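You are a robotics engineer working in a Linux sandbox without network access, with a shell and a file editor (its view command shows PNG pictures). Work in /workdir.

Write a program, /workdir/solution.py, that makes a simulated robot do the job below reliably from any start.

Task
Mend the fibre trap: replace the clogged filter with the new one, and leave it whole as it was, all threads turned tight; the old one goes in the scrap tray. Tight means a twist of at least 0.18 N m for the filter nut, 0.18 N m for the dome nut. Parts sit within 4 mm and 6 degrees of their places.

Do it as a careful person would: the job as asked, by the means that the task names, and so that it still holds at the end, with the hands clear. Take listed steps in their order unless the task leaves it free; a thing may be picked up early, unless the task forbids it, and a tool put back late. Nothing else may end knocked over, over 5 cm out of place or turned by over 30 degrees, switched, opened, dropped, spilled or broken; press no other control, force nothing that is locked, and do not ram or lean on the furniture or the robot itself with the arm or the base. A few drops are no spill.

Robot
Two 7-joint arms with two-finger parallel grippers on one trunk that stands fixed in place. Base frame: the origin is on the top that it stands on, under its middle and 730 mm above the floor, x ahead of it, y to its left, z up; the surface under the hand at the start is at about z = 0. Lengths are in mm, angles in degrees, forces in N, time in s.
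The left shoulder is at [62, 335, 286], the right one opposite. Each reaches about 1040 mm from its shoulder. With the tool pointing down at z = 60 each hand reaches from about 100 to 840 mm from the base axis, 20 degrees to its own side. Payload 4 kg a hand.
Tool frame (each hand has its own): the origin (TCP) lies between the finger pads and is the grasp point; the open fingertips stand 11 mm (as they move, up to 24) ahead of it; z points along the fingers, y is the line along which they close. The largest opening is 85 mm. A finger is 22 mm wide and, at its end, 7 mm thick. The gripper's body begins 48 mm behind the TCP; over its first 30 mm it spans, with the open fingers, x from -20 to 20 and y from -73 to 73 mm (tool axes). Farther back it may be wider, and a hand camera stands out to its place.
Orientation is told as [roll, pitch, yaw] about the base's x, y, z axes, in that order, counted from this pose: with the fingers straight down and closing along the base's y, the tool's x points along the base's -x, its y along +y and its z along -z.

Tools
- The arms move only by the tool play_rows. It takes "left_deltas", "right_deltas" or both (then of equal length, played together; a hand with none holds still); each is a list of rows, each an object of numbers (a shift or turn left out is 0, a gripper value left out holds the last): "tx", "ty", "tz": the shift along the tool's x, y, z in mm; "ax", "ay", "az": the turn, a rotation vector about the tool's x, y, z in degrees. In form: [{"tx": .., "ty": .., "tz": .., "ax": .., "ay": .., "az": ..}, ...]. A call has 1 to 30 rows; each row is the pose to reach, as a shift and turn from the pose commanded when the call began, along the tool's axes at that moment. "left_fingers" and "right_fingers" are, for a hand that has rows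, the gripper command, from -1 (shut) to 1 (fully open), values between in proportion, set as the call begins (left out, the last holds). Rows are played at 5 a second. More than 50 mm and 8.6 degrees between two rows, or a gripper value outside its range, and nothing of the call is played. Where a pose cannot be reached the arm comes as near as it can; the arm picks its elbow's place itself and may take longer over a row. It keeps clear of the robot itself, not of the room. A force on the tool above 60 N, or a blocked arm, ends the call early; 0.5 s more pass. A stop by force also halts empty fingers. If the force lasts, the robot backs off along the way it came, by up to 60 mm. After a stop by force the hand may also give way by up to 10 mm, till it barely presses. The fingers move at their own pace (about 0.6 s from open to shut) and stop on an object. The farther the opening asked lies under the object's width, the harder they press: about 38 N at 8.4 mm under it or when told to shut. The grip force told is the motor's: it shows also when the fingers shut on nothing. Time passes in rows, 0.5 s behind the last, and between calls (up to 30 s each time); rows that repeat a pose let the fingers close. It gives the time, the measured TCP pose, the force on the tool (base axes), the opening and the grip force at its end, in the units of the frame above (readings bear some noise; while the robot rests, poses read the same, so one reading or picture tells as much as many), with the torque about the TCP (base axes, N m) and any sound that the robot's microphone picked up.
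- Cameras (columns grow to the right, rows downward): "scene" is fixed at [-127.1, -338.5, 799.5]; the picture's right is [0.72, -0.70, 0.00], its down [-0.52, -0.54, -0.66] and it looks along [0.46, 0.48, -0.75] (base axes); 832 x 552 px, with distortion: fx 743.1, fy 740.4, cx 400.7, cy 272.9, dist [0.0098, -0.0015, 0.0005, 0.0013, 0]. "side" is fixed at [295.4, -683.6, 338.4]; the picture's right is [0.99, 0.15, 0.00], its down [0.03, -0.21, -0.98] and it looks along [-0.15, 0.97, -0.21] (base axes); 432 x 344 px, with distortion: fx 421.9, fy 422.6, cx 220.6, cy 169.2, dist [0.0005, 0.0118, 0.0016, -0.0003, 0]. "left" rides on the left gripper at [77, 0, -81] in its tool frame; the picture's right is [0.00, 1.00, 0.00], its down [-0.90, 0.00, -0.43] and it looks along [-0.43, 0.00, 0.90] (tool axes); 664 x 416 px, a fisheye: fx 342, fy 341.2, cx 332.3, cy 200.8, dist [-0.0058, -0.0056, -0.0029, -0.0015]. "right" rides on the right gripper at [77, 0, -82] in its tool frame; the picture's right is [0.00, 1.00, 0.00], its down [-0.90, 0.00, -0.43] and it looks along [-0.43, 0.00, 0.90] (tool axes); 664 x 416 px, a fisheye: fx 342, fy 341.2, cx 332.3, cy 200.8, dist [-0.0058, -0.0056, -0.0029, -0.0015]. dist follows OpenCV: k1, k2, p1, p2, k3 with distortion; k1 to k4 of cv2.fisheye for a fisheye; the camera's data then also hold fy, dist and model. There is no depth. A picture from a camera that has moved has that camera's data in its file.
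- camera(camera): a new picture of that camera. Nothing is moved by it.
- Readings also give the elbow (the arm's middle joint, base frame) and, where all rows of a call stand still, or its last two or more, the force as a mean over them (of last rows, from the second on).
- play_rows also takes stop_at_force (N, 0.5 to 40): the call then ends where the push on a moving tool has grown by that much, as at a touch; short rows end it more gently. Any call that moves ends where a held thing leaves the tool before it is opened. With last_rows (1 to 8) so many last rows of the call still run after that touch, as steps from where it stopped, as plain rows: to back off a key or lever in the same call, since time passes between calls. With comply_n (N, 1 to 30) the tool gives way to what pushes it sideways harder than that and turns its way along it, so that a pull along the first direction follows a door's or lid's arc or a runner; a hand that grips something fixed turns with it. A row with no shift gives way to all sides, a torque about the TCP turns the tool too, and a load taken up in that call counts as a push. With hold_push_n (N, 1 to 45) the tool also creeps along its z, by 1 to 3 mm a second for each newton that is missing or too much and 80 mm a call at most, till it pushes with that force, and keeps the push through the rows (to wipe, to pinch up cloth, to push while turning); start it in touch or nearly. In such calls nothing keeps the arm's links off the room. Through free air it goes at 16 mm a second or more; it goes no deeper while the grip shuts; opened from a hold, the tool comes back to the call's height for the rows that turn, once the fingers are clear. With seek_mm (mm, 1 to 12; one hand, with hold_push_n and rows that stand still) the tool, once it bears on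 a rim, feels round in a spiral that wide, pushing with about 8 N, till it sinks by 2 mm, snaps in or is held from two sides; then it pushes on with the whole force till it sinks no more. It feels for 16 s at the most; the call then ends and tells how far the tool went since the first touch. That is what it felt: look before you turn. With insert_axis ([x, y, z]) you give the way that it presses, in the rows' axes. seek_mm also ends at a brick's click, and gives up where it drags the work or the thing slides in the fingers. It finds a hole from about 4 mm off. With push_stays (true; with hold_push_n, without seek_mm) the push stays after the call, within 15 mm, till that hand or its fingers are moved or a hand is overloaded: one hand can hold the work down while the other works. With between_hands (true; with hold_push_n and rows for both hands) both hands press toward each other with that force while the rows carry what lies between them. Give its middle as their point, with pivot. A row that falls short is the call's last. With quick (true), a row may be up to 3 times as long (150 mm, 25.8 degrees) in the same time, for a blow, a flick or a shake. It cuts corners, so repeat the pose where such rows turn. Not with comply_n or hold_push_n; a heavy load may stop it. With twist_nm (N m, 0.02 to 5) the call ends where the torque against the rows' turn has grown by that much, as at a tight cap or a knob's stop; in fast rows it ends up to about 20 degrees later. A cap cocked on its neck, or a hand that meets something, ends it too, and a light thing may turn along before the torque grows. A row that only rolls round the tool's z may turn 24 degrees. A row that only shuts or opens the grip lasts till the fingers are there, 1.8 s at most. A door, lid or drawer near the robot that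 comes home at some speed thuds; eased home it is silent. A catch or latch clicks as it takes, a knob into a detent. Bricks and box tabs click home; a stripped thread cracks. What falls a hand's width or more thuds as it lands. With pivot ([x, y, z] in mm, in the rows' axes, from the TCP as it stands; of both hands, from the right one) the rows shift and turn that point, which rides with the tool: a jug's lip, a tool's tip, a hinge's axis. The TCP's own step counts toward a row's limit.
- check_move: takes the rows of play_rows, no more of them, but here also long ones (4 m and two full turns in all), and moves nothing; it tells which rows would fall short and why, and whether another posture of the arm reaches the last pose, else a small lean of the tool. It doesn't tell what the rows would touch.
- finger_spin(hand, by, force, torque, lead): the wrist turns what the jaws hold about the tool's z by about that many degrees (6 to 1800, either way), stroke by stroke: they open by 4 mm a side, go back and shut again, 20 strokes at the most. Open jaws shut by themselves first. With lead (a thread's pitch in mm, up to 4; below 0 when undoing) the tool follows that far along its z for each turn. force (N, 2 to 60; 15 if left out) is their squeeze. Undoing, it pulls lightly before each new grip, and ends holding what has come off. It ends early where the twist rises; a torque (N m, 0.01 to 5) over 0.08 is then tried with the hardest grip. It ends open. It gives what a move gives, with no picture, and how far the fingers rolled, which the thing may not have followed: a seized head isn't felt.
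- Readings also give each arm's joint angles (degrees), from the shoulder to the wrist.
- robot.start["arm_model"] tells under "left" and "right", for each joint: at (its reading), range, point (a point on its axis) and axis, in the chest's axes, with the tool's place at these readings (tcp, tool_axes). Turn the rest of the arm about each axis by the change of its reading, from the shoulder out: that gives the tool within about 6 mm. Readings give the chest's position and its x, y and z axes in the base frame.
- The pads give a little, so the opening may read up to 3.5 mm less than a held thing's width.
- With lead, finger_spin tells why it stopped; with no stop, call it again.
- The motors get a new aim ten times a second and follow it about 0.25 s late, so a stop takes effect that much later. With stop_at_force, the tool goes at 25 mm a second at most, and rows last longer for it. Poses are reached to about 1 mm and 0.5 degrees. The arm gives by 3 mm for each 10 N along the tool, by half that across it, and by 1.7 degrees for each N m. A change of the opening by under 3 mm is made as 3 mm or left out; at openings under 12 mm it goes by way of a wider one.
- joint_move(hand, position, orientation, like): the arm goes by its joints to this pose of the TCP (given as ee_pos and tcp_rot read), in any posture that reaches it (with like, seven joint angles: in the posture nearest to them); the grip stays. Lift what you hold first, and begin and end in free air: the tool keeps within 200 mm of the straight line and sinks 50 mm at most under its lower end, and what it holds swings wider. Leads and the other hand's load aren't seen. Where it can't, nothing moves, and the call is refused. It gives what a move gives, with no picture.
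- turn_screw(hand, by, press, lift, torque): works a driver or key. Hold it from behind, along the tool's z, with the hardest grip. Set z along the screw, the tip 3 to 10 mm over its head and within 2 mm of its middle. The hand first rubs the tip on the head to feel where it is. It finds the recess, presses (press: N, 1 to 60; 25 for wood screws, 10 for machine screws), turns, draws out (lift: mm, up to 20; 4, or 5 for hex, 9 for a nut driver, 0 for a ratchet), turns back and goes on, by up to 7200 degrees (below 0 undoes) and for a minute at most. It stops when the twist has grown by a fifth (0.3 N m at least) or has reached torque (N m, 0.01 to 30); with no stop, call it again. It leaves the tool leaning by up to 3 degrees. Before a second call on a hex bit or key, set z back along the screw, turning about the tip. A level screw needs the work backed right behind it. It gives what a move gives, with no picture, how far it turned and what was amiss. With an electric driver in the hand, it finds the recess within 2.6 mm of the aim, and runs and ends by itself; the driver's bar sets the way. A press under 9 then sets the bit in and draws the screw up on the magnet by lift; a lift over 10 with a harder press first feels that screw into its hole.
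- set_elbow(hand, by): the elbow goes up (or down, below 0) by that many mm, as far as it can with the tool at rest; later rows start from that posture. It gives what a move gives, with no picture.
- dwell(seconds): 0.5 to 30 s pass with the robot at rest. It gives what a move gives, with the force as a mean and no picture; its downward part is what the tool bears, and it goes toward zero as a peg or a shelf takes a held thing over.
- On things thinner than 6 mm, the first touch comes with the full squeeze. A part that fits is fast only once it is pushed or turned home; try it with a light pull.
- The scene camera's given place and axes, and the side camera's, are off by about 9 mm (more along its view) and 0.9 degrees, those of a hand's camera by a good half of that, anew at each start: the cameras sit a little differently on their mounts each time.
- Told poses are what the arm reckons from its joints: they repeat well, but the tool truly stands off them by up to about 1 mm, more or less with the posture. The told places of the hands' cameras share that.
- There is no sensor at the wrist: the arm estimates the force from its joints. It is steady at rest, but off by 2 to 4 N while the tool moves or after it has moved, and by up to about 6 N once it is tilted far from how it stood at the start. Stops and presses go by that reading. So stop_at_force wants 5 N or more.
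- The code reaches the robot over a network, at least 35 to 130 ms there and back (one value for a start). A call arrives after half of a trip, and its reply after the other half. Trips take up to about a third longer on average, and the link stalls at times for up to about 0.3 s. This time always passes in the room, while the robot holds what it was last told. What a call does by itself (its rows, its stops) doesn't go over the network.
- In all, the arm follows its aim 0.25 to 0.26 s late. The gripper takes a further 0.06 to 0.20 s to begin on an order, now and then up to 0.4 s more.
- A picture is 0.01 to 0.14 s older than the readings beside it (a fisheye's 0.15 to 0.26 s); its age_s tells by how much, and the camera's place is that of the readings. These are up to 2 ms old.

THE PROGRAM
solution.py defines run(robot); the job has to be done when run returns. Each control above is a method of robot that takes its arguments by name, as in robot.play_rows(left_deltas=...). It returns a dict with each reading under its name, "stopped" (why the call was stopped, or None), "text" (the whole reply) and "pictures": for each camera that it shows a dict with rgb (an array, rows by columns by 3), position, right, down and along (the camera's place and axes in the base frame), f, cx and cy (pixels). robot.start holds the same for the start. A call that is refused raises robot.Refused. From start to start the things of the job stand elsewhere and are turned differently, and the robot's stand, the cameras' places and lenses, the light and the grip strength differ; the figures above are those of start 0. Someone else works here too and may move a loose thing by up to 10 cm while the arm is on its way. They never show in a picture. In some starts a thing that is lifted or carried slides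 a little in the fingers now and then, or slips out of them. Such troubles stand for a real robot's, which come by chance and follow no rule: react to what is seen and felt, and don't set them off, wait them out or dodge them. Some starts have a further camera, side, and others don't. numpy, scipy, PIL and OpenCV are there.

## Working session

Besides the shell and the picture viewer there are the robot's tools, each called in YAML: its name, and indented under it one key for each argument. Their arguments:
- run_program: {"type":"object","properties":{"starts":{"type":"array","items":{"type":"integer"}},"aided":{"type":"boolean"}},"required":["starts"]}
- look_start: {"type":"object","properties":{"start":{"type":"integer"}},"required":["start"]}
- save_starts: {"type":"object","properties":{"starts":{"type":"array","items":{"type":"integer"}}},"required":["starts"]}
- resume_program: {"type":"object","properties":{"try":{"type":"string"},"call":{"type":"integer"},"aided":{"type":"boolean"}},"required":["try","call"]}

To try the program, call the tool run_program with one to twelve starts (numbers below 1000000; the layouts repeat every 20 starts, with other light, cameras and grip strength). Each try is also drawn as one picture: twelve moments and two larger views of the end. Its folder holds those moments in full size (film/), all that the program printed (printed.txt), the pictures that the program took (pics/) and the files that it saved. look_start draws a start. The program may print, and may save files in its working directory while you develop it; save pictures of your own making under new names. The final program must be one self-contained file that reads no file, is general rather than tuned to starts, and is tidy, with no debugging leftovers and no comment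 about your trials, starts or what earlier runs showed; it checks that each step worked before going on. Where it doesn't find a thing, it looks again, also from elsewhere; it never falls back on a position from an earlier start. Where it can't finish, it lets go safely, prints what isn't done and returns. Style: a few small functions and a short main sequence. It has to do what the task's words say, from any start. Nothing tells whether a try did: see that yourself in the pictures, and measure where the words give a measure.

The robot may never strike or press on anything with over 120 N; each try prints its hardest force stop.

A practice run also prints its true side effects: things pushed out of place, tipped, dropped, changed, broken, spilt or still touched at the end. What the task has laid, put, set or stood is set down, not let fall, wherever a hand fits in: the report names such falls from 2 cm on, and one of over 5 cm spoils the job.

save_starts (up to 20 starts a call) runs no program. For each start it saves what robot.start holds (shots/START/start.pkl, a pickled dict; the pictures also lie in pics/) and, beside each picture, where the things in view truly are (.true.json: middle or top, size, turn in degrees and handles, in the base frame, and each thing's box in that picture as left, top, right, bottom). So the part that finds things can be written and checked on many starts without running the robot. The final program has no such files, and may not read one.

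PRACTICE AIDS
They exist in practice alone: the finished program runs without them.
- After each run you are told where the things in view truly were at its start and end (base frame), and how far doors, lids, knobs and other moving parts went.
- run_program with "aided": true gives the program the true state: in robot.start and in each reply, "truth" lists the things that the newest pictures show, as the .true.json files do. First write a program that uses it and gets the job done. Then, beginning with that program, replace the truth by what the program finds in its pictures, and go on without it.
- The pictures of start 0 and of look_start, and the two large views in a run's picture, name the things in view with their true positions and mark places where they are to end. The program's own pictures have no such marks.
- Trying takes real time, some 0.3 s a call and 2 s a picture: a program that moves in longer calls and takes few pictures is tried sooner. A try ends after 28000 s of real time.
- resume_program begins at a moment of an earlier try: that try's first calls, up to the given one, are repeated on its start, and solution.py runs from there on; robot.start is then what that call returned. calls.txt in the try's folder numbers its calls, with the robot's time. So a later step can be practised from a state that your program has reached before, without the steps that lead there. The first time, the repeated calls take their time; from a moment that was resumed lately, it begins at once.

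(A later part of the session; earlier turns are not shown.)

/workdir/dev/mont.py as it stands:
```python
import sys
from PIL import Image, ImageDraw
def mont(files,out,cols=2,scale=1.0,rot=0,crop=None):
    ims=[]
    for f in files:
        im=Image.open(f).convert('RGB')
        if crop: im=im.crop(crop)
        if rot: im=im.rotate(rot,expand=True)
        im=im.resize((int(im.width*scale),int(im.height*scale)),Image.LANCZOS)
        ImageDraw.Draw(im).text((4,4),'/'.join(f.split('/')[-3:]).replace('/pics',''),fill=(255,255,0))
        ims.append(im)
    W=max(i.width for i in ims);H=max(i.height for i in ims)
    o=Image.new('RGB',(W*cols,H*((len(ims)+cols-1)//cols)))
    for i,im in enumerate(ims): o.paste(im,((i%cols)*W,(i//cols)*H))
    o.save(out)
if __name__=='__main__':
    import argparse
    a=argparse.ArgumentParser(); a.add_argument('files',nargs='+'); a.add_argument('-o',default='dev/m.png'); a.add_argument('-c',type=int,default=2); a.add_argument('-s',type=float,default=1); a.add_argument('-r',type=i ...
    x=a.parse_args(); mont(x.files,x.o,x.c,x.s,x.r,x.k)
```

View /workdir/dev/m1.png

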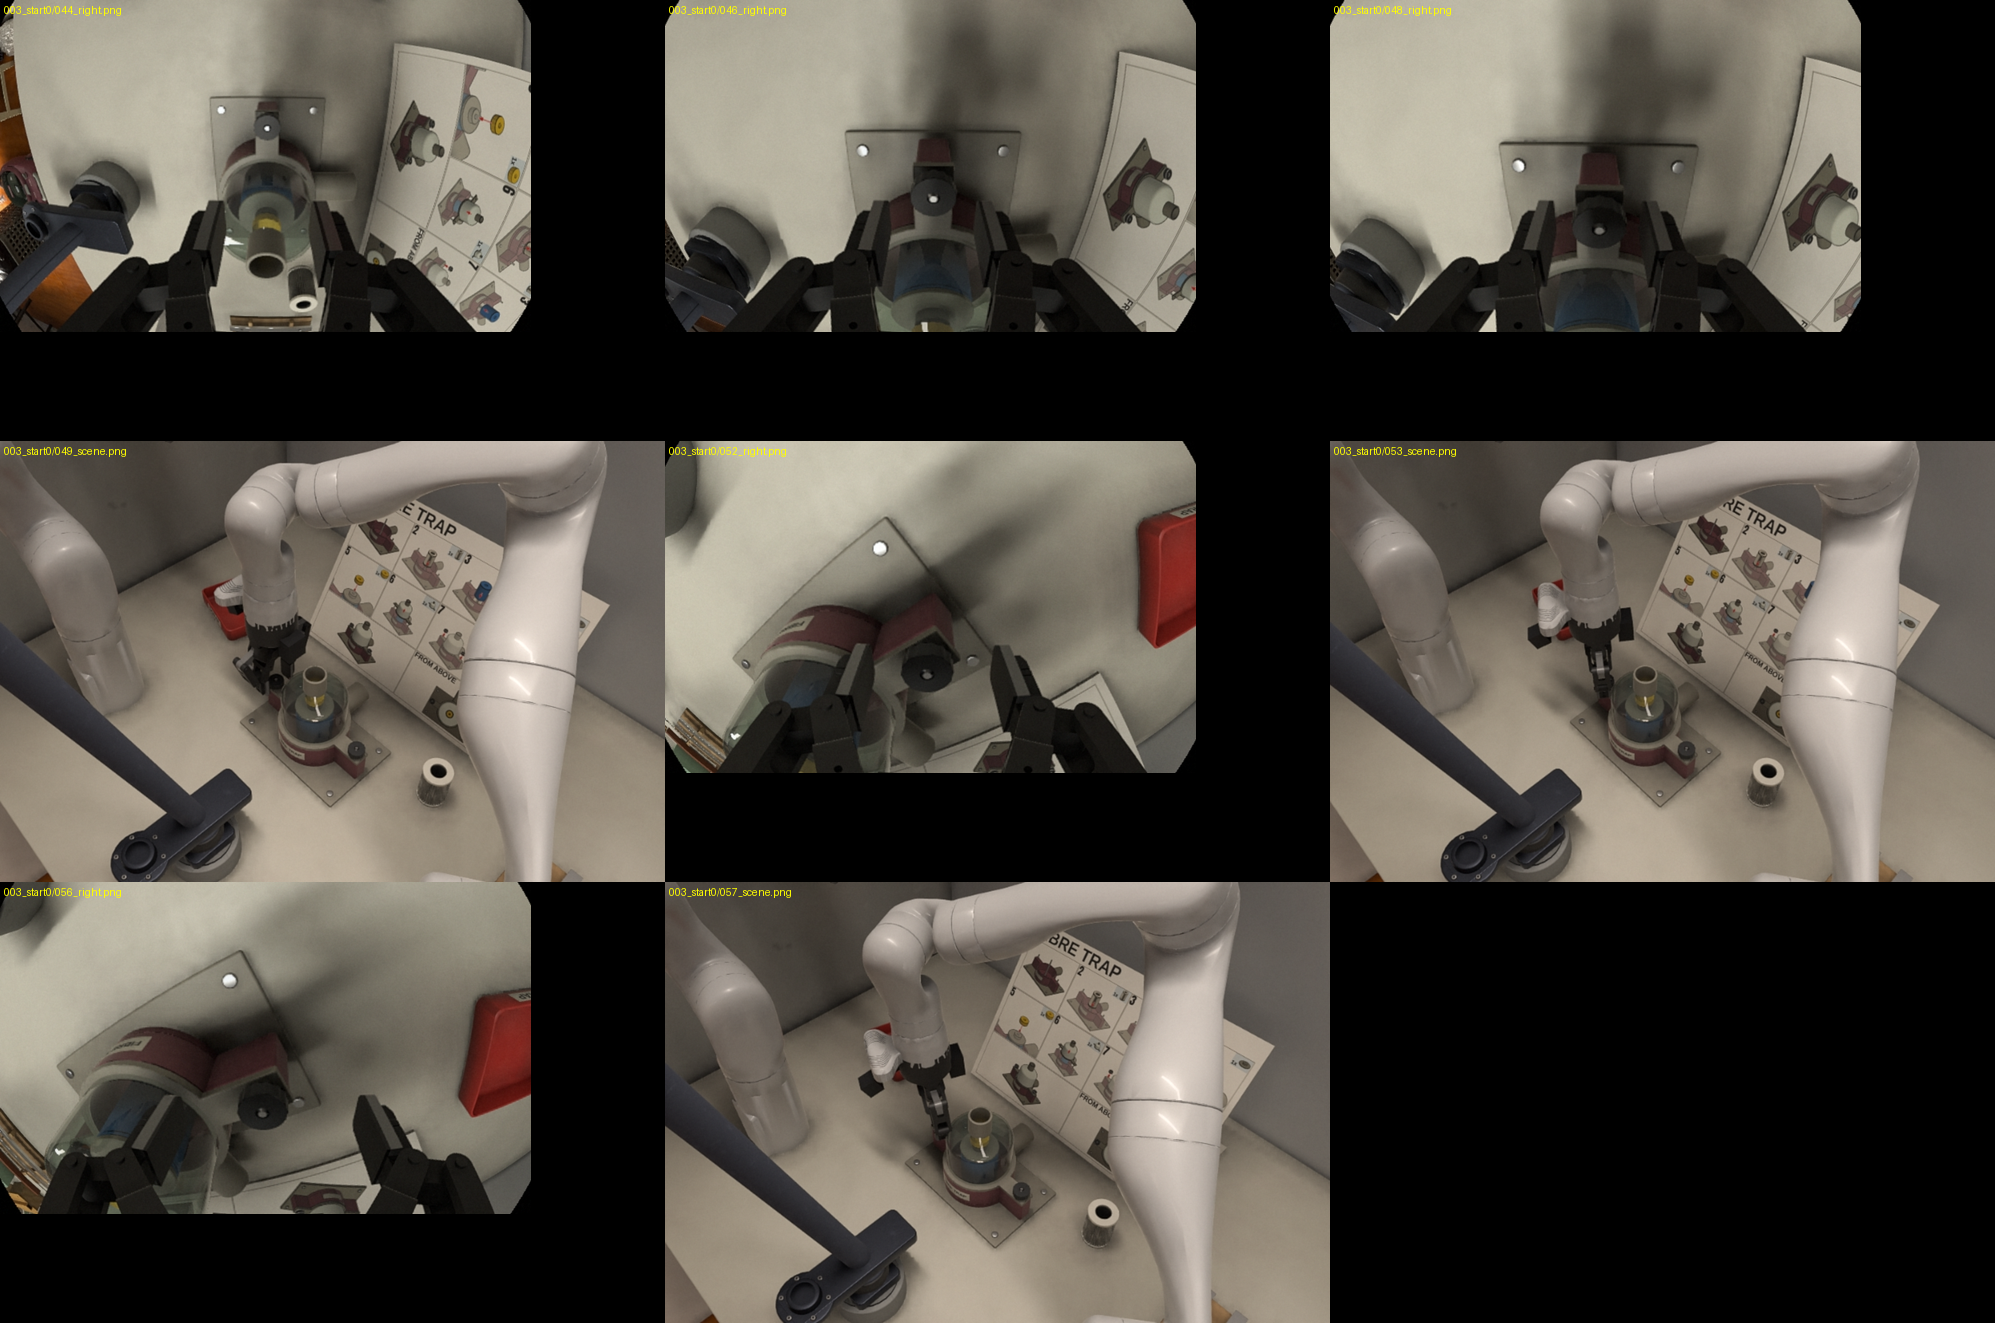

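```bash
cd /workdir; cat > dev/lib.py <<'E'
import math
import numpy as np
import cv2
from scipy.spatial.transform import Rotation as Rot

DOWN = np.diag([-1.0, 1.0, -1.0])

def axes(rpy):
    return Rot.from_euler("xyz", rpy, degrees=True).as_matrix() @ DOWN

class Bot:
    def __init__(s, robot):
        s.r = robot; s.last = robot.start
        if 'left_ee_pos' not in s.last or 'right_ee_pos' not in s.last: s.note(robot.dwell(seconds=0.5))
    def note(s, rep, tag=''):
        s.last = {**s.last, **rep}
        return rep
    def pose(s, h):
        return np.array(s.last[h+'_ee_pos'], float), axes(s.last[h+'_tcp_rot'])
    def rows(s, h, pos, rpy, step=40., astep=8.):
        p, R = s.pose(h)
        d = R.T @ (np.array(pos, float) - p)
        w = Rot.from_matrix(R.T @ axes(rpy)).as_rotvec(degrees=True)
        n = max(1, math.ceil(np.linalg.norm(d)/step), math.ceil(np.linalg.norm(w)/astep))
        return [dict(zip(('tx','ty','tz','ax','ay','az'), map(float, np.r_[d, w]*(i+1)/n))) for i in range(n)]
    def move(s, h, pos, yaw=0, gap=None, step=40., astep=8., verbose=False, **kw):
        rpy = (0,0,yaw) if np.isscalar(yaw) else yaw
        rows = s.rows(h, pos, rpy, step, astep)
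        while len(rows) > 30:
            r = s.note(s.r.play_rows(**{h+'_deltas': rows[:30]}, **kw))
            if r['stopped'] or 'out of reach' in r['text']: s.show(h, r, 'part', True); return r
            rows = s.rows(h, pos, rpy, step, astep)
        if gap is not None: kw[h+'_fingers'] = gap/42.5-1
        rep = s.note(s.r.play_rows(**{h+'_deltas': rows}, **kw))
        s.show(h, rep, 'move %s %s' % (np.round(pos,1), yaw), verbose)
        return rep
    def rel(s, h, tag='', n=1, gap=None, hold=0, kw={}, **d):
        rows = [{k: v*(i+1)/n for k, v in d.items()} for i in range(n)]
        rows += rows[-1:]*hold
        kw = dict(kw)
        if gap is not None: kw[h+'_fingers'] = gap/42.5-1
        rep = s.note(s.r.play_rows(**{h+'_deltas': rows}, **kw))
        s.show(h, rep, '%s %s' % (tag, d)); return rep
    def show(s, h, rep, tag, verbose=False):
        print(tag, '->', 't', rep.get('t'), rep.get(h+'_ee_pos'), rep.get(h+'_tcp_rot'), 'F', rep.get(h+'_force'), 'T', rep.get(h+'_ft_torque'), 'gap', rep.get(h+'_finger_gap'), rep.get(h+'_grasp_force'), 'j', [int(j) for j in rep.get(h+'_joint angles',[])] if tag.startswith('move') else '')
        for l in rep['text'].split('\n'):
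            if verbose or not (l.startswith(('left_','right_','chest','t:')) or 'joints allow' in l): print('     |', l)
    def grip(s, h, gap, n=1):
        rep = s.note(s.r.play_rows(**{h+'_deltas': [{}]*n, h+'_fingers': gap/42.5-1}))
        s.show(h, rep, 'grip %s' % gap)
        return rep
    def cam(s, c, *names):
        r = s.r.camera(camera=c)
        for t in r.get('truth', []):
            if any(n in t['name'] for n in names) and 'centre' in t: print('     truth', t['name'], t['centre'], 'yaw', t['yaw'], 'tilt', t['tilt'], t['foot_top_z'], t['size'])
        return r
E
cat dev/lib.py > solution.py; cat >> solution.py <<'E'

def undo(b, h, xy, yaw, z=82):
    b.move(h, [*xy, 110], yaw, gap=36)
    b.move(h, [*xy, z], yaw-30, step=10)
    b.move(h, [*xy, z], yaw-30)
    for i in range(30):
        b.grip(h, 0)
        if i == 0:
            for k in range(6): b.rel(h, 'turn', az=-1)
            b.rel(h, 'turn', n=7, az=-54)
        else:
            b.rel(h, 'turn', n=8, az=-60, tz=-0.17)
        z0 = b.pose(h)[0][2]
        r = b.rel(h, 'pull', n=2, tz=-4)
        b.cam(h, 'dome nut')
        if b.pose(h)[0][2] - z0 > 3.0 and r[h+'_force'][2] > -7:
            print('FREE after', i+1); return
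        b.rel(h, 'back', n=1, tz=4)
        b.grip(h, 36)
        b.move(h, [*xy, z+0.17*(i+1)], yaw-30)

def run(robot):
    b = Bot(robot)
    h = 'right'
    b.move('left', [330, 330, 400], 20)
    b.move(h, [237, 118, 230], -90, gap=36)
    undo(b, h, (237, 118), -90)
    b.rel(h, 'up', n=5, tz=-15)
    b.cam(h, 'dome nut')
    b.rel(h, 'up', n=5, tz=-15)
    b.cam(h, 'dome nut')
E
```

```text
(no output)
```

run_program:
  starts: [0]
  aided: true

```text
start 0: the program ran to its end; ended at 265 s after 225 calls; force stops 0; side effects: none; picture: runs/004_start0/film.png
truly, at the start (base frame, mm): new filter middle [295.0, -162.0, 34.0], turned 53.0 degrees; foam sleeve middle [237.0, 30.0, 51.0], turned -90.0 degrees; filter lid middle [237.0, 30.0, 92.0], turned -90.0 degrees; trap dome middle [237.0, 30.0, 106.0], turned -90.0 degrees; filter nut middle [237.0, 30.0, 105.0], turned -90.0 degrees; dome nut middle [237.0, 118.0, 63.0], turned -90.0 degrees; dome nut middle [237.0, -58.0, 63.0], turned -90.0 degrees; scrap tray top [336.0, 334.0, 4.0], turned -105.0 degrees; fibre trap leaflet middle [483.0, -1.0, 133.0], turned -90.0 degrees; scrap tray middle [336.0, 334.0, 15.0], turned -105.0 degrees; clamp bar middle [247.0, -327.0, 21.0], turned 0.0 degrees
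truly, at the end (base frame, mm): new filter middle [295.0, -162.0, 34.0], turned 53.0 degrees; foam sleeve middle [237.0, 30.0, 51.0], turned -90.0 degrees; filter lid middle [237.0, 30.0, 92.0], turned -90.0 degrees; trap dome middle [237.0, 30.0, 106.0], turned -90.0 degrees; filter nut middle [237.0, 30.0, 105.0], turned -90.0 degrees; dome nut middle [237.0, 118.0, 68.0], turned -97.0 degrees; dome nut middle [237.0, -58.0, 63.0], turned -90.0 degrees; scrap tray top [336.0, 334.0, 4.0], turned -105.0 degrees; scrap tray middle [336.0, 334.0, 15.0], turned -105.0 degrees; fibre trap leaflet middle [483.0, -1.0, 133.0], turned -90.0 degrees
-0.1, -119.7] F [2.6, -1.8, -0.4] T [0.29, 0.13, 0.0] gap 25.6 38.1 j 
turn {'az': -60, 'tz': -0.17} -> t 249.0 [237.9, 117.7, 87.4] [-0.4, -0.2, -59.9] F [4.4, -1.9, -1.3] T [-0.07, 0.28, 0.06] gap 25.6 37.6 j 
pull {'tz': -4} -> t 249.9 [238.0, 117.7, 87.4] [-0.5, -0.2, -59.9] F [5.0, 0.6, -9.0] T [-0.08, 0.21, 0.11] gap 25.6 37.6 j 
     truth dome nut [237.0, 118.0, 68.0] yaw -158.0 tilt 0 [61.0, 75.0] [26.0, 26.0, 14.0]
     truth dome nut [237.0, -58.0, 63.0] yaw -90.0 tilt 0 [56.0, 70.0] [26.0, 26.0, 14.0]
back {'tz': 4} -> t 250.8 [238.0, 117.7, 87.4] [-0.5, -0.3, -59.9] F [4.5, -1.7, -1.8] T [-0.13, 0.27, 0.1] gap 25.6 38.0 j 
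grip 36 -> t 251.7 [237.1, 117.5, 87.4] [-0.4, 0.1, -59.8] F [2.9, -0.5, -2.3] T [0.19, 0.32, 0.08] gap 36.5 0.0 j 
move [237.  118.   86.9] -120 -> t 253.9 [236.4, 118.3, 86.8] [0.2, -0.1, -120.1] F [0.8, -1.8, -2.8] T [0.32, 0.22, 0.04] gap 36.5 0.0 j [70, 37, 2, 96, -2, 45, -6]
grip 0 -> t 255.0 [237.2, 117.8, 86.8] [0.5, -0.1, -120.2] F [3.8, -4.3, -1.2] T [0.28, 0.2, -0.02] gap 25.6 38.0 j 
turn {'az': -60, 'tz': -0.17} -> t 257.2 [237.4, 117.7, 86.9] [0.5, -0.2, -60.0] F [2.1, -4.3, -1.5] T [0.3, -0.22, 0.09] gap 25.6 37.7 j 
pull {'tz': -4} -> t 258.1 [237.4, 117.7, 86.9] [0.4, -0.2, -60.0] F [3.0, -2.0, -9.4] T [0.36, -0.22, 0.1] gap 25.6 37.6 j 
     truth dome nut [237.0, 118.0, 68.0] yaw -97.0 tilt 0 [61.0, 75.0] [26.0, 26.0, 14.0]
     truth dome nut [237.0, -58.0, 63.0] yaw -90.0 tilt 0 [56.0, 70.0] [26.0, 26.0, 14.0]
back {'tz': 4} -> t 258.9 [237.4, 117.7, 86.9] [0.4, -0.2, -60.0] F [2.2, -4.6, -1.4] T [0.29, -0.18, 0.1] gap 25.6 37.8 j 
grip 36 -> t 259.9 [236.9, 118.6, 86.9] [0.3, 0.3, -60.0] F [0.0, -3.0, -2.4] T [0.39, -0.16, 0.1] gap 36.5 0.1 j 
move [237.  118.   87.1] -120 -> t 262.1 [237.5, 117.5, 87.2] [0.2, -0.2, -120.1] F [0.7, -2.2, -3.6] T [0.36, 0.1, 0.19] gap 36.5 0.0 j [70, 37, 2, 96, -2, 45, -6]
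up {'tz': -15} -> t 263.6 [236.9, 118.3, 102.1] [0.2, -0.2, -119.9] F [0.6, -1.3, -2.1] T [0.19, 0.02, 0.15] gap 36.5 0.0 j 
     truth dome nut [237.0, 118.0, 68.0] yaw -97.0 tilt 0 [61.0, 75.0] [26.0, 26.0, 14.0]
     truth dome nut [237.0, -58.0, 63.0] yaw -90.0 tilt 0 [56.0, 70.0] [26.0, 26.0, 14.0]
up {'tz': -15} -> t 265.2 [236.7, 117.9, 117.2] [0.2, -0.2, -119.9] F [0.9, -0.4, -0.7] T [0.18, 0.1, 0.03] gap 36.5 0.0 j 
     truth dome nut [237.0, 118.0, 68.0] yaw -97.0 tilt 0 [61.0, 75.0] [26.0, 26.0, 14.0]
     truth dome nut [237.0, -58.0, 63.0] yaw -90.0 tilt 0 [56.0, 70.0] [26.0, 26.0, 14.0]
```

```bash
cd /workdir; cat runs/004_start0/printed.txt | grep -v "237.0, -58.0" | cut -c1-200 | head -120
```

```text
move [330 330 400] 20 -> t 2.1 [330.9, 329.4, 400.2] [0.1, 0.0, 19.9] F [-0.8, -1.3, -1.3] T [0.07, 0.16, -0.29] gap 85.1 0.0 j [9, -6, 8, 95, 1, 91, 158]
move [237 118 230] -90 -> t 5.2 [237.1, 117.3, 229.6] [0.1, -0.1, -89.9] F [1.7, -4.0, -2.2] T [0.63, 0.11, 0.03] gap 35.5 0.0 j [63, 27, -7, 85, 3, 67, 18]
move [237 118 110] -90 -> t 6.3 [236.6, 119.0, 110.5] [0.1, -0.1, -89.9] F [0.9, -2.1, -0.9] T [0.39, 0.0, -0.05] gap 35.8 0.0 j [65, 36, -5, 95, 4, 49, 17]
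move [237 118  82] -120 -> t 7.7 [237.2, 117.7, 81.7] [-0.4, 0.0, -120.2] F [0.8, -2.3, -2.5] T [0.25, 0.01, 0.2] gap 35.8 0.0 j [69, 38, 2, 97, -2, 44, -6]
move [237 118  82] -120 -> t 8.4 [237.2, 118.0, 82.0] [0.1, 0.0, -120.1] F [0.9, -1.3, -2.9] T [0.1, 0.02, 0.14] gap 35.8 0.0 j [70, 38, 2, 97, -2, 44, -6]
grip 0 -> t 9.6 [237.3, 117.9, 81.9] [0.1, 0.0, -120.0] F [1.4, -1.0, -2.8] T [0.19, 0.07, 0.14] gap 25.0 37.9 j 
turn {'az': -1} -> t 10.3 [237.3, 117.8, 81.9] [0.1, 0.0, -119.1] F [1.1, -1.7, -3.0] T [0.19, 0.06, 0.17] gap 25.0 38.5 j 
turn {'az': -1} -> t 11.1 [237.3, 117.9, 81.8] [0.1, 0.0, -118.0] F [1.5, -1.1, -3.6] T [0.07, 0.05, 0.19] gap 25.0 38.2 j 
turn {'az': -1} -> t 11.9 [237.4, 117.9, 81.8] [0.1, 0.0, -117.0] F [1.2, -1.5, -3.0] T [0.22, 0.18, 0.21] gap 24.3 37.8 j 
turn {'az': -1} -> t 12.6 [237.4, 117.9, 81.7] [0.2, 0.0, -115.8] F [0.7, -0.5, -1.6] T [0.18, 0.15, 0.15] gap 24.3 38.1 j 
turn {'az': -1} -> t 13.4 [237.4, 117.9, 81.7] [0.2, 0.0, -115.3] F [0.7, -0.6, -1.0] T [0.02, 0.04, 0.04] gap 24.3 38.2 j 
turn {'az': -1} -> t 14.1 [237.4, 117.9, 81.7] [0.2, -0.1, -114.2] F [1.2, -1.7, -0.9] T [0.27, 0.17, 0.1] gap 24.3 38.2 j 
turn {'az': -54} -> t 16.1 [237.6, 117.9, 81.7] [0.2, -0.2, -60.0] F [3.3, -2.5, -2.6] T [0.26, 0.05, 0.05] gap 24.3 37.2 j 
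pull {'tz': -4} -> t 17.0 [237.6, 117.9, 81.7] [0.2, -0.2, -60.0] F [3.8, -1.2, -8.8] T [0.32, 0.03, 0.06] gap 24.3 37.2 j 
     truth dome nut [237.0, 118.0, 63.0] yaw -36.0 tilt 0 [56.0, 70.0] [26.0, 26.0, 14.0]
back {'tz': 4} -> t 17.8 [237.6, 117.9, 81.7] [0.2, -0.2, -60.0] F [2.7, -3.0, -2.7] T [0.23, -0.01, 0.08] gap 24.3 37.6 j 
grip 36 -> t 18.8 [237.2, 118.3, 81.9] [0.2, -0.2, -60.0] F [-0.9, 0.2, -3.5] T [0.04, -0.15, 0.05] gap 35.8 0.0 j 
move [237.  118.   82.2] -120 -> t 20.9 [236.8, 118.0, 82.6] [-0.2, -0.1, -120.1] F [0.6, 0.2, -2.7] T [0.18, 0.07, -0.09] gap 35.8 0.1 j [69, 38, 2, 97, -2, 44, -6]
grip 0 -> t 22.1 [237.3, 117.9, 82.7] [-0.1, -0.1, -120.0] F [1.7, -1.8, -2.1] T [0.27, -0.04, -0.13] gap 25.6 37.3 j 
turn {'az': -60, 'tz': -0.17} -> t 24.5 [237.6, 118.0, 82.6] [-0.1, 0.1, -59.8] F [1.8, -2.6, -1.6] T [0.48, 0.03, -0.01] gap 25.6 37.6 j 
pull {'tz': -4} -> t 25.4 [237.7, 118.0, 82.6] [-0.2, 0.1, -59.9] F [2.9, 1.2, -10.0] T [0.53, 0.01, 0.05] gap 25.6 38.6 j 
     truth dome nut [237.0, 118.0, 63.0] yaw 24.0 tilt 0 [56.0, 70.0] [26.0, 26.0, 14.0]
back {'tz': 4} -> t 26.2 [237.7, 118.0, 82.6] [-0.2, 0.2, -59.9] F [2.3, -0.9, -1.7] T [0.45, 0.05, 0.02] gap 25.6 37.9 j 
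grip 36 -> t 27.2 [237.1, 118.0, 82.4] [-0.2, 0.2, -59.9] F [-0.4, -2.0, -1.9] T [0.33, -0.07, 0.04] gap 35.5 0.0 j 
move [237.  118.   82.3] -120 -> t 29.4 [236.7, 117.8, 82.7] [0.3, 0.0, -120.2] F [2.6, -1.8, -2.2] T [0.27, 0.47, 0.09] gap 35.5 0.1 j [70, 38, 2, 97, -1, 44, -7]
grip 0 -> t 30.5 [237.4, 117.6, 82.8] [0.4, 0.0, -120.2] F [4.1, -3.0, -2.7] T [0.28, 0.37, 0.08] gap 25.6 38.0 j 
turn {'az': -60, 'tz': -0.17} -> t 32.7 [237.9, 117.5, 82.7] [0.2, -0.2, -60.0] F [4.6, -4.4, -1.0] T [0.44, 0.22, 0.14] gap 25.6 37.6 j 
pull {'tz': -4} -> t 33.6 [237.9, 117.5, 82.7] [0.3, -0.3, -60.0] F [5.3, -1.4, -10.0] T [0.46, 0.12, 0.13] gap 25.6 37.7 j 
     truth dome nut [237.0, 118.0, 63.0] yaw 85.0 tilt 0 [56.0, 70.0] [26.0, 26.0, 14.0]
back {'tz': 4} -> t 34.5 [237.9, 117.5, 82.7] [0.3, -0.3, -60.0] F [4.5, -3.8, -2.2] T [0.4, 0.16, 0.13] gap 25.6 37.5 j 
grip 36 -> t 35.6 [236.8, 117.7, 82.7] [0.3, -0.3, -60.0] F [0.8, -1.9, -1.8] T [0.49, 0.15, 0.13] gap 36.5 0.1 j 
move [237.  118.   82.5] -120 -> t 37.8 [236.6, 118.2, 82.7] [-0.4, -0.1, -120.2] F [1.0, -1.5, -1.6] T [0.07, 0.15, 0.1] gap 36.5 0.1 j [69, 38, 2, 97, -3, 44, -5]
grip 0 -> t 38.7 [237.5, 117.9, 83.0] [-0.4, 0.0, -120.2] F [2.6, -3.4, -1.3] T [0.09, 0.01, 0.1] gap 24.3 37.3 j 
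turn {'az': -60, 'tz': -0.17} -> t 41.0 [237.7, 118.0, 83.0] [-0.4, 0.2, -60.1] F [2.8, -1.8, -1.0] T [0.07, 0.1, 0.11] gap 24.3 38.6 j 
pull {'tz': -4} -> t 42.0 [237.7, 117.9, 83.0] [-0.3, 0.3, -60.1] F [3.7, 0.5, -9.2] T [0.2, 0.01, 0.13] gap 24.0 38.0 j 
     truth dome nut [237.0, 118.0, 64.0] yaw 144.0 tilt 0 [57.0, 71.0] [26.0, 26.0, 14.0]
back {'tz': 4} -> t 42.9 [237.7, 117.9, 83.0] [-0.3, 0.3, -60.0] F [2.8, -2.2, -1.1] T [0.14, 0.13, 0.16] gap 24.0 37.8 j 
grip 36 -> t 43.8 [237.0, 118.1, 82.7] [-0.3, 0.3, -60.0] F [0.2, -2.0, -1.5] T [0.35, -0.04, 0.12] gap 35.8 0.0 j 
move [237.  118.   82.7] -120 -> t 46.0 [237.6, 117.7, 82.7] [0.1, 0.3, -120.3] F [-0.2, -0.5, -2.3] T [0.09, 0.01, -0.03] gap 35.8 0.0 j [70, 38, 3, 97, -2, 44, -6]
grip 0 -> t 46.9 [237.2, 117.8, 82.8] [0.2, 0.4, -120.3] F [1.8, -0.3, -1.3] T [-0.05, 0.17, 0.05] gap 25.6 37.5 j 
turn {'az': -60, 'tz': -0.17} -> t 49.0 [237.6, 117.9, 82.9] [-0.1, -0.1, -60.2] F [3.0, -1.8, -4.2] T [0.21, 0.08, 0.01] gap 25.6 37.6 j 
pull {'tz': -4} -> t 50.0 [237.6, 117.9, 82.9] [0.0, -0.2, -60.2] F [3.9, -0.1, -12.3] T [0.35, -0.12, 0.05] gap 25.6 37.7 j 
     truth dome nut [237.0, 118.0, 64.0] yaw -156.0 tilt 0 [57.0, 71.0] [26.0, 26.0, 14.0]
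back {'tz': 4} -> t 50.9 [237.6, 117.9, 82.9] [0.0, -0.2, -60.2] F [1.9, -1.0, -4.4] T [0.19, 0.04, 0.0] gap 25.6 37.9 j 
grip 36 -> t 52.1 [237.1, 118.2, 83.0] [0.0, -0.2, -60.2] F [1.6, -0.7, -4.1] T [0.24, 0.14, 0.05] gap 35.5 0.1 j 
move [237.  118.   82.8] -120 -> t 54.2 [236.8, 118.2, 82.7] [-0.1, 0.1, -120.0] F [1.0, 0.4, -3.6] T [0.1, 0.15, 0.07] gap 35.5 0.0 j [69, 38, 2, 97, -2, 44, -6]
grip 0 -> t 55.4 [237.1, 117.7, 82.6] [0.0, 0.1, -120.1] F [2.3, -0.7, -2.7] T [0.17, 0.27, 0.07] gap 25.6 37.8 j 
turn {'az': -60, 'tz': -0.17} -> t 57.5 [237.7, 117.6, 82.7] [0.2, -0.1, -59.8] F [4.1, -3.3, 0.0] T [0.35, 0.11, -0.03] gap 25.6 37.7 j 
pull {'tz': -4} -> t 58.5 [237.7, 117.6, 82.7] [0.1, -0.1, -59.8] F [5.9, -0.7, -8.6] T [0.35, 0.2, -0.08] gap 25.6 37.4 j 
     truth dome nut [237.0, 118.0, 64.0] yaw -96.0 tilt 0 [57.0, 71.0] [26.0, 26.0, 14.0]
back {'tz': 4} -> t 59.3 [237.7, 117.6, 82.7] [0.1, -0.1, -59.8] F [5.1, -3.3, 0.3] T [0.24, 0.21, -0.07] gap 25.6 38.1 j 
grip 36 -> t 60.4 [236.9, 117.9, 82.7] [0.1, -0.1, -59.8] F [1.3, -1.3, -0.9] T [0.26, 0.04, 0.06] gap 36.5 0.1 j 
move [237. 118.  83.] -120 -> t 62.6 [237.4, 117.9, 83.4] [-0.2, 0.1, -120.3] F [0.8, -1.9, -3.9] T [0.45, 0.05, 0.18] gap 36.5 0.0 j [69, 38, 2, 97, -2, 44, -6]
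grip 0 -> t 63.5 [237.4, 118.0, 83.6] [-0.1, 0.1, -120.2] F [1.0, -2.3, -3.5] T [0.43, 0.03, 0.2] gap 24.0 37.3 j 
turn {'az': -60, 'tz': -0.17} -> t 65.7 [237.7, 117.9, 83.6] [-0.1, 0.1, -60.1] F [0.9, -2.2, -3.3] T [0.2, -0.25, 0.13] gap 24.0 38.0 j 
pull {'tz': -4} -> t 66.7 [237.7, 117.9, 83.6] [-0.1, 0.1, -60.2] F [1.4, 1.0, -11.0] T [0.25, -0.15, 0.1] gap 24.0 37.9 j 
     truth dome nut [237.0, 118.0, 64.0] yaw -36.0 tilt 0 [57.0, 71.0] [26.0, 26.0, 14.0]
back {'tz': 4} -> t 67.5 [237.6, 117.9, 83.6] [0.1, 0.1, -60.2] F [-0.1, -1.6, -3.8] T [0.2, -0.22, 0.12] gap 24.0 38.2 j 
grip 36 -> t 68.8 [237.3, 118.1, 83.6] [0.1, 0.1, -60.2] F [-0.8, -1.2, -3.8] T [0.23, -0.22, 0.09] gap 35.8 0.1 j 
move [237.  118.   83.2] -120 -> t 71.0 [237.0, 117.8, 83.2] [-0.3, 0.2, -120.1] F [-0.8, -1.3, -3.9] T [0.36, -0.23, -0.02] gap 35.8 0.1 j [69, 38, 2, 97, -2, 44, -6]
grip 0 -> t 72.1 [237.2, 117.7, 83.2] [-0.3, 0.2, -120.0] F [-0.2, -1.6, -4.3] T [0.36, -0.25, -0.02] gap 25.6 37.5 j 
turn {'az': -60, 'tz': -0.17} -> t 74.3 [237.8, 117.7, 83.2] [0.0, -0.1, -59.8] F [3.5, -3.1, -1.1] T [0.3, 0.28, -0.05] gap 25.6 37.6 j 
pull {'tz': -4} -> t 75.3 [237.8, 117.7, 83.2] [0.0, -0.1, -59.7] F [5.2, 0.5, -9.2] T [0.38, 0.2, -0.02] gap 25.6 37.5 j 
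     truth dome nut [237.0, 118.0, 64.0] yaw 23.0 tilt 0 [57.0, 71.0] [26.0, 26.0, 14.0]
back {'tz': 4} -> t 76.1 [237.8, 117.7, 83.2] [0.0, -0.1, -59.7] F [4.3, -1.6, -1.6] T [0.25, 0.18, 0.0] gap 25.6 36.9 j 
grip 36 -> t 77.5 [237.6, 117.7, 83.3] [0.0, -0.1, -59.6] F [0.0, -1.6, -2.1] T [0.36, -0.01, -0.08] gap 36.5 0.2 j 
move [237.  118.   83.4] -120 -> t 79.6 [235.8, 117.9, 83.2] [-0.3, 0.1, -120.4] F [-0.6, -0.7, -2.3] T [0.18, -0.2, 0.12] gap 36.5 0.0 j [69, 38, 2, 97, -2, 44, -6]
grip 0 -> t 80.8 [237.1, 117.4, 83.5] [0.0, 0.1, -120.5] F [2.4, -3.8, -1.8] T [0.34, -0.07, 0.11] gap 25.6 38.0 j 
turn {'az': -60, 'tz': -0.17} -> t 82.9 [237.8, 117.5, 83.5] [-0.1, 0.0, -60.5] F [3.1, -2.6, -1.7] T [0.05, -0.34, -0.03] gap 25.6 37.5 j 
pull {'tz': -4} -> t 83.9 [237.8, 117.5, 83.5] [-0.3, 0.0, -60.5] F [3.7, -0.3, -8.6] T [0.12, -0.37, -0.01] gap 25.6 38.3 j 
     truth dome nut [237.0, 118.0, 64.0] yaw 84.0 tilt 0 [57.0, 71.0] [26.0, 26.0, 14.0]
back {'tz': 4} -> t 84.7 [237.8, 117.5, 83.5] [-0.2, 0.0, -60.5] F [3.0, -2.4, -2.2] T [0.06, -0.34, -0.03] gap 25.6 37.8 j 
grip 36 -> t 86.1 [237.8, 117.5, 83.5] [-0.2, 0.0, -60.4] F [-0.7, -2.0, -2.6] T [0.19, -0.23, -0.01] gap 36.5 0.1 j 
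move [237.  118.   83.5] -120 -> t 88.2 [235.3, 118.7, 83.2] [-0.1, 0.3, -119.9] F [-0.1, -1.3, -3.4] T [0.19, -0.1, 0.05] gap 36.5 0.1 j [69, 38, 2, 97, -2, 44, -6]
grip 0 -> t 89.2 [237.4, 117.6, 83.6] [0.1, 0.3, -120.0] F [3.6, -4.2, -2.0] T [0.36, -0.07, 0.04] gap 24.0 37.5 j 
turn {'az': -60, 'tz': -0.17} -> t 91.4 [237.8, 117.5, 83.7] [0.2, 0.1, -60.3] F [2.5, -2.0, 0.7] T [0.2, -0.21, -0.05] gap 24.0 38.2 j 
pull {'tz': -4} -> t 92.3 [237.7, 117.5, 83.7] [0.2, 0.0, -60.2] F [3.6, 1.4, -8.0] T [0.19, -0.21, -0.02] gap 24.0 37.8 j 
     truth dome nut [237.0, 118.0, 65.0] yaw 143.0 tilt 0 [58.0, 72.0] [26.0, 26.0, 14.0]
back {'tz': 4} -> t 93.1 [237.8, 117.5, 83.7] [0.2, 0.0, -60.2] F [2.8, -1.1, 0.2] T [0.11, -0.2, -0.07] gap 24.0 37.4 j 
grip 36 -> t 94.1 [235.6, 118.5, 83.7] [0.2, 0.0, -59.7] F [0.1, -0.9, -0.9] T [0.25, -0.05, -0.02] gap 35.8 0.1 j 
move [237.  118.   83.7] -120 -> t 96.2 [236.7, 118.6, 84.5] [-0.3, 0.3, -120.0] F [1.5, -3.2, -2.7] T [0.59, 0.14, 0.02] gap 35.8 0.0 j [69, 38, 2, 97, -2, 44, -6]
grip 0 -> t 97.2 [237.6, 118.3, 83.5] [-0.2, 0.2, -120.1] F [3.0, -2.8, -1.7] T [0.3, -0.04, 0.06] gap 25.6 37.9 j 
turn {'az': -60, 'tz': -0.17} -> t 99.3 [237.4, 118.2, 83.5] [0.1, 0.3, -60.3] F [3.2, -1.6, 0.3] T [0.27, 0.22, 0.2] gap 25.6 37.9 j 
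pull {'tz': -4} -> t 100.3 [237.4, 118.2, 83.5] [0.1, 0.3, -60.3] F [5.0, 2.6, -9.2] T [0.31, 0.28, 0.18] gap 25.6 38.3 j 
     truth dome nut [237.0, 118.0, 65.0] yaw -157.0 tilt 0 [58.0, 72.0] [26.0, 26.0, 14.0]
back {'tz': 4} -> t 101.1 [237.4, 118.2, 83.5] [0.1, 0.3, -60.3] F [4.3, 0.2, -0.3] T [0.28, 0.31, 0.2] gap 25.6 37.7 j 
grip 36 -> t 102.1 [236.5, 117.9, 83.7] [0.0, 0.3, -60.2] F [0.2, -1.3, -1.3] T [0.22, -0.02, 0.08] gap 36.5 0.0 j 
move [237.  118.   83.9] -120 -> t 104.2 [237.6, 118.4, 84.0] [-0.1, 0.1, -120.3] F [0.7, -2.1, -2.2] T [0.43, 0.02, 0.08] gap 36.5 0.0 j [69, 38, 2, 97, -1, 44, -6]
grip 0 -> t 105.2 [237.7, 118.2, 84.1] [0.0, 0.1, -120.2] F [1.2, -2.6, -1.5] T [0.43, -0.01, 0.07] gap 25.6 38.0 j 
turn {'az': -60, 'tz': -0.17} -> t 107.5 [237.5, 118.3, 84.2] [-0.3, -0.1, -59.8] F [1.2, -2.4, -2.5] T [0.23, 0.05, 0.04] gap 25.6 38.1 j 
pull {'tz': -4} -> t 108.5 [237.5, 118.3, 84.2] [-0.3, 0.0, -59.9] F [2.6, 0.6, -12.0] T [0.37, 0.14, 0.02] gap 25.6 38.0 j 
     truth dome nut [237.0, 118.0, 65.0] yaw -96.0 tilt 0 [58.0, 72.0] [26.0, 26.0, 14.0]
back {'tz': 4} -> t 109.3 [237.5, 118.2, 84.2] [-0.3, 0.0, -60.0] F [1.5, -1.9, -4.0] T [0.24, 0.1, 0.04] gap 25.6 37.7 j 
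grip 36 -> t 110.2 [237.5, 118.3, 84.2] [-0.3, 0.0, -60.0] F [0.8, -1.7, -5.1] T [0.31, -0.02, 0.06] gap 36.5 0.1 j 
move [237. 118.  84.] -120 -> t 112.4 [236.9, 117.8, 84.3] [-0.1, 0.1, -120.2] F [1.2, -1.1, -0.4] T [0.28, 0.11, 0.08] gap 36.5 0.1 j [69, 38, 2, 97, -2, 44, -6]
grip 0 -> t 113.4 [236.9, 117.5, 84.8] [0.5, 0.0, -120.2] F [2.5, -1.9, 0.6] T [0.01, 0.1, 0.1] gap 24.0 37.6 j 
turn {'az': -60, 'tz': -0.17} -> t 115.5 [237.7, 117.4, 84.4] [0.2, -0.3, -60.1] F [3.0, -2.6, -2.3] T [0.12, -0.04, 0.12] gap 24.0 38.2 j 
pull {'tz': -4} -> t 116.5 [237.7, 117.4, 84.4] [0.2, -0.3, -60.1] F [3.6, -0.5, -9.7] T [0.2, -0.11, 0.14] gap 24.0 37.3 j 
     truth dome nut [237.0, 118.0, 65.0] yaw -37.0 tilt 0 [58.0, 72.0] [26.0, 26.0, 14.0]
back {'tz': 4} -> t 117.3 [237.7, 117.4, 84.4] [0.2, -0.3, -60.1] F [2.9, -2.9, -1.8] T [0.13, -0.04, 0.13] gap 24.0 38.1 j 
grip 36 -> t 118.2 [237.0, 118.0, 84.5] [0.2, -0.3, -60.0] F [0.4, -1.9, -1.9] T [0.24, -0.05, 0.17] gap 35.8 0.0 j 
move [237.  118.   84.2] -120 -> t 120.4 [237.2, 117.7, 84.0] [-0.3, 0.0, -120.1] F [0.8, -2.0, -2.3] T [0.39, 0.05, -0.07] gap 35.8 0.0 j [69, 38, 1, 97, -2, 44, -6]
grip 0 -> t 121.6 [237.6, 117.9, 84.2] [-0.3, 0.0, -120.1] F [2.5, -2.2, -1.5] T [0.36, 0.21, -0.07] gap 25.6 38.0 j 
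turn {'az': -60, 'tz': -0.17} -> t 123.7 [237.6, 117.9, 84.2] [0.1, 0.0, -60.0] F [4.9, -1.4, -2.1] T [0.09, 0.38, 0.02] gap 25.6 37.3 j 
pull {'tz': -4} -> t 124.7 [237.6, 117.8, 84.2] [0.0, 0.0, -59.6] F [6.7, 2.2, -10.3] T [0.18, 0.22, 0.09] gap 25.6 38.0 j 
     truth dome nut [237.0, 118.0, 65.0] yaw 23.0 tilt 0 [58.0, 72.0] [26.0, 26.0, 14.0]
back {'tz': 4} -> t 125.5 [237.7, 117.8, 84.2] [0.0, -0.1, -59.7] F [6.0, -0.1, -2.3] T [0.09, 0.27, 0.08] gap 25.6 37.5 j 
grip 36 -> t 126.6 [236.9, 117.8, 84.4] [0.0, 0.2, -59.9] F [1.3, -1.8, -2.6] T [0.27, 0.18, 0.1] gap 36.5 0.0 j 
move [237.  118.   84.4] -120 -> t 128.8 [236.8, 117.7, 84.2] [-0.1, 0.0, -119.9] F [1.9, -2.4, -1.9] T [0.45, 0.31, 0.09] gap 36.5 0.0 j [69, 38, 1, 97, -1, 44, -6]
grip 0 -> t 129.8 [237.3, 117.5, 84.3] [0.0, 0.1, -120.0] F [3.0, -3.2, -1.3] T [0.4, 0.19, 0.09] gap 25.6 37.7 j 
turn {'az': -60, 'tz': -0.17} -> t 131.9 [237.6, 117.7, 84.3] [0.1, -0.3, -60.4] F [4.4, -2.4, -2.1] T [0.29, 0.1, 0.07] gap 25.6 37.7 j 
pull {'tz': -4} -> t 132.9 [237.6, 117.7, 84.3] [0.1, -0.3, -60.4] F [5.2, -0.1, -9.9] T [0.32, 0.05, 0.06] gap 25.6 37.8 j 
     truth dome nut [237.0, 118.0, 65.0] yaw 82.0 tilt 0 [58.0, 73.0] [26.0, 26.0, 14.0]
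back {'tz': 4} -> t 133.7 [237.6, 117.7, 84.3] [0.1, -0.3, -60.3] F [4.4, -2.5, -1.8] T [0.25, 0.07, 0.05] gap 25.6 37.7 j 
grip 36 -> t 134.6 [236.5, 117.9, 84.1] [0.0, 0.1, -60.1] F [0.4, -1.1, -3.5] T [0.27, 0.05, 0.15] gap 36.5 0.1 j 
move [237.  118.   84.6] -120 -> t 136.8 [237.4, 118.1, 85.0] [-0.1, -0.1, -120.0] F [-1.1, -1.5, -1.9] T [0.28, -0.11, 0.01] gap 36.5 0.1 j [69, 38, 1, 96, -1, 45, -6]
grip 0 -> t 138.1 [237.3, 117.9, 84.9] [-0.1, -0.1, -119.9] F [-1.1, -1.4, -2.0] T [0.24, -0.13, 0.01] gap 24.0 38.5 j 
turn {'az': -60, 'tz': -0.17} -> t 140.2 [237.5, 117.9, 84.9] [0.0, -0.2, -60.0] F [1.5, -1.6, -0.6] T [0.25, 0.19, 0.16] gap 24.0 38.2 j 
pull {'tz': -4} -> t 141.2 [237.5, 117.9, 85.0] [0.0, -0.2, -60.0] F [2.6, 1.1, -9.5] T [0.33, 0.19, 0.2] gap 24.0 37.7 j 
     truth dome nut [237.0, 118.0, 66.0] yaw 142.0 tilt 0 [59.0, 73.0] [26.0, 26.0, 14.0]
```

```bash
cd /workdir; tail -12 runs/004_start0/calls.txt; cat dev/lib.py > solution.py; cat >> solution.py <<'E'

def undo(b, h, xy, yaw, z=82):
    b.move(h, [*xy, z], yaw-30, step=10)
    b.move(h, [*xy, z], yaw-30)
    for i in range(60):
        b.grip(h, 0)
        b.rel(h, 'turn', n=3, az=-60, tz=-0.17)
        z0 = b.pose(h)[0][2]
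        r = b.rel(h, 'pull', n=2, tz=-4)
        if b.pose(h)[0][2] - z0 > 2.0:
            print('FREE after', i+1); return
        b.rel(h, 'back', n=1, tz=4)
        b.grip(h, 36)
        b.move(h, [*xy, z+0.17*(i+1)], yaw-30, astep=20)

def run(robot):
    b = Bot(robot)
    h = 'right'
    undo(b, h, (237, 118), -90, 87)
    b.cam(h, 'dome nut')
    b.rel(h, 'up', n=5, tz=-8)
    b.cam(h, 'dome nut')
    b.rel(h, 'up', n=5, tz=-15)
    b.cam(h, 'dome nut')
E
```

```text
214 253.9 s play_rows
215 255.0 s play_rows
216 257.2 s play_rows
217 258.1 s play_rows
218 258.2 s camera
219 258.9 s play_rows
220 259.9 s play_rows
221 262.1 s play_rows
222 263.6 s play_rows
223 263.7 s camera
224 265.2 s play_rows
225 265.3 s camera
```

resume_program:
  try: "004_start0"
  call: 221
  aided: true

```text
start 0: the program ran to its end; ended at 310 s after 46 calls; force stops 0; side effects: ft nut1 is still touched; picture: runs/005_start0/film.png
truly, at the start (base frame, mm): new filter middle [295.0, -162.0, 34.0], turned 53.0 degrees; foam sleeve middle [237.0, 30.0, 51.0], turned -90.0 degrees; filter lid middle [237.0, 30.0, 92.0], turned -90.0 degrees; trap dome middle [237.0, 30.0, 106.0], turned -90.0 degrees; filter nut middle [237.0, 30.0, 105.0], turned -90.0 degrees; dome nut middle [237.0, 118.0, 63.0], turned -90.0 degrees; dome nut middle [237.0, -58.0, 63.0], turned -90.0 degrees; scrap tray top [336.0, 334.0, 4.0], turned -105.0 degrees; fibre trap leaflet middle [483.0, -1.0, 133.0], turned -90.0 degrees; scrap tray middle [336.0, 334.0, 15.0], turned -105.0 degrees; clamp bar middle [247.0, -327.0, 21.0], turned 0.0 degrees
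truly, at the end (base frame, mm): new filter middle [295.0, -162.0, 34.0], turned 53.0 degrees; foam sleeve middle [237.0, 30.0, 51.0], turned -90.0 degrees; filter lid middle [237.0, 30.0, 92.0], turned -90.0 degrees; trap dome middle [237.0, 30.0, 106.0], turned -90.0 degrees; filter nut middle [237.0, 30.0, 105.0], turned -90.0 degrees; dome nut middle [236.0, 119.0, 96.0], turned -38.0 degrees; dome nut middle [237.0, -58.0, 63.0], turned -90.0 degrees; scrap tray top [336.0, 334.0, 4.0], turned -105.0 degrees; scrap tray middle [336.0, 334.0, 15.0], turned -105.0 degrees; fibre trap leaflet middle [483.0, -1.0, 133.0], turned -90.0 degrees
6 j 
pull {'tz': -4} -> t 292.0 [237.4, 118.0, 87.9] [0.1, -0.2, -59.8] F [5.4, 0.8, -9.2] T [0.47, -0.06, 0.25] gap 25.6 37.6 j 
back {'tz': 4} -> t 292.8 [237.4, 118.0, 87.9] [0.3, -0.3, -59.8] F [4.5, -1.9, -1.5] T [0.44, -0.13, 0.26] gap 25.6 38.2 j 
grip 36 -> t 293.7 [236.4, 117.9, 88.4] [-0.3, 0.0, -59.8] F [0.6, -3.2, -1.5] T [0.54, 0.01, 0.12] gap 36.5 0.1 j 
move [237.  118.   87.8] -120 -> t 295.1 [237.7, 118.1, 87.2] [0.0, 0.2, -120.4] F [1.3, -1.2, -2.9] T [0.26, 0.05, 0.11] gap 36.5 0.0 j [74, 37, 9, 97, -8, 45, -1]
grip 0 -> t 296.1 [237.6, 118.1, 87.2] [0.0, 0.2, -120.3] F [0.2, -0.7, -3.6] T [0.29, 0.05, 0.14] gap 25.6 37.5 j 
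turn {'az': -60, 'tz': -0.17} -> t 298.2 [237.4, 118.0, 87.0] [0.1, 0.0, -60.1] F [1.3, 0.1, -4.8] T [0.3, 0.18, 0.19] gap 25.6 38.4 j 
pull {'tz': -4} -> t 299.1 [237.4, 118.0, 87.1] [0.1, 0.0, -60.1] F [2.0, 2.5, -13.7] T [0.35, 0.14, 0.18] gap 25.6 37.8 j 
back {'tz': 4} -> t 299.9 [237.4, 118.0, 87.0] [0.1, 0.0, -60.2] F [1.4, -0.3, -6.1] T [0.29, 0.22, 0.16] gap 25.6 38.2 j 
grip 36 -> t 301.6 [237.4, 118.1, 87.6] [0.1, 0.0, -60.2] F [0.3, -2.0, -2.0] T [0.35, 0.03, 0.11] gap 36.5 0.0 j 
move [237. 118.  88.] -120 -> t 302.8 [236.9, 117.9, 88.4] [-0.2, 0.0, -120.3] F [1.4, -1.4, -3.0] T [0.13, 0.18, 0.0] gap 36.5 0.1 j [74, 37, 9, 97, -8, 45, -1]
grip 0 -> t 304.0 [237.3, 117.7, 88.0] [-0.2, 0.0, -119.8] F [2.0, -3.5, -2.9] T [0.35, 0.15, -0.01] gap 24.0 37.4 j 
turn {'az': -60, 'tz': -0.17} -> t 305.2 [237.3, 117.9, 88.5] [0.1, -0.1, -59.8] F [3.0, -2.9, -1.9] T [0.32, 0.33, -0.03] gap 24.0 37.9 j 
pull {'tz': -4} -> t 306.1 [237.0, 118.1, 92.0] [0.1, -0.1, -60.0] F [0.6, -1.0, -2.5] T [0.12, 0.03, -0.08] gap 24.0 38.0 j 
FREE after 7
     truth dome nut [237.0, 118.0, 73.0] yaw -38.0 tilt 0 [66.0, 80.0] [26.0, 26.0, 14.0]
     truth dome nut [237.0, -58.0, 63.0] yaw -90.0 tilt 0 [56.0, 70.0] [26.0, 26.0, 14.0]
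up {'tz': -8} -> t 307.8 [237.4, 117.7, 100.2] [0.1, -0.1, -60.0] F [1.0, -2.2, -3.4] T [0.4, 0.12, -0.05] gap 24.0 37.8 j 
     truth dome nut [237.0, 118.0, 81.0] yaw -38.0 tilt 0 [74.0, 89.0] [26.0, 26.0, 14.0]
     truth dome nut [237.0, -58.0, 63.0] yaw -90.0 tilt 0 [56.0, 70.0] [26.0, 26.0, 14.0]
up {'tz': -15} -> t 309.4 [237.1, 118.5, 115.3] [0.2, -0.1, -60.0] F [0.8, -1.6, -3.4] T [0.26, 0.09, -0.07] gap 24.0 38.1 j 
     truth dome nut [236.0, 119.0, 96.0] yaw -38.0 tilt 0 [89.0, 103.0] [26.0, 26.0, 14.0]
     truth dome nut [237.0, -58.0, 63.0] yaw -90.0 tilt 0 [56.0, 70.0] [26.0, 26.0, 14.0]
```

```bash
cd /workdir; ls runs/005_start0/pics; python3 dev/mont.py $(ls runs/005_start0/pics/*right.png | tail -3) $(ls runs/004_start0/pics/*right.png | sed -n 2p) -c 2 -s 3 -k 182 130 482 390 -o dev/m1.png; cat runs/005_start0/calls.txt | tail -8
```

```text
301_right.json
301_right.png
303_right.json
303_right.png
305_right.json
305_right.png
260 304.0 s play_rows
261 305.2 s play_rows
262 306.1 s play_rows
263 306.2 s camera
264 307.8 s play_rows
265 307.8 s camera
266 309.4 s play_rows
267 309.5 s camera
```

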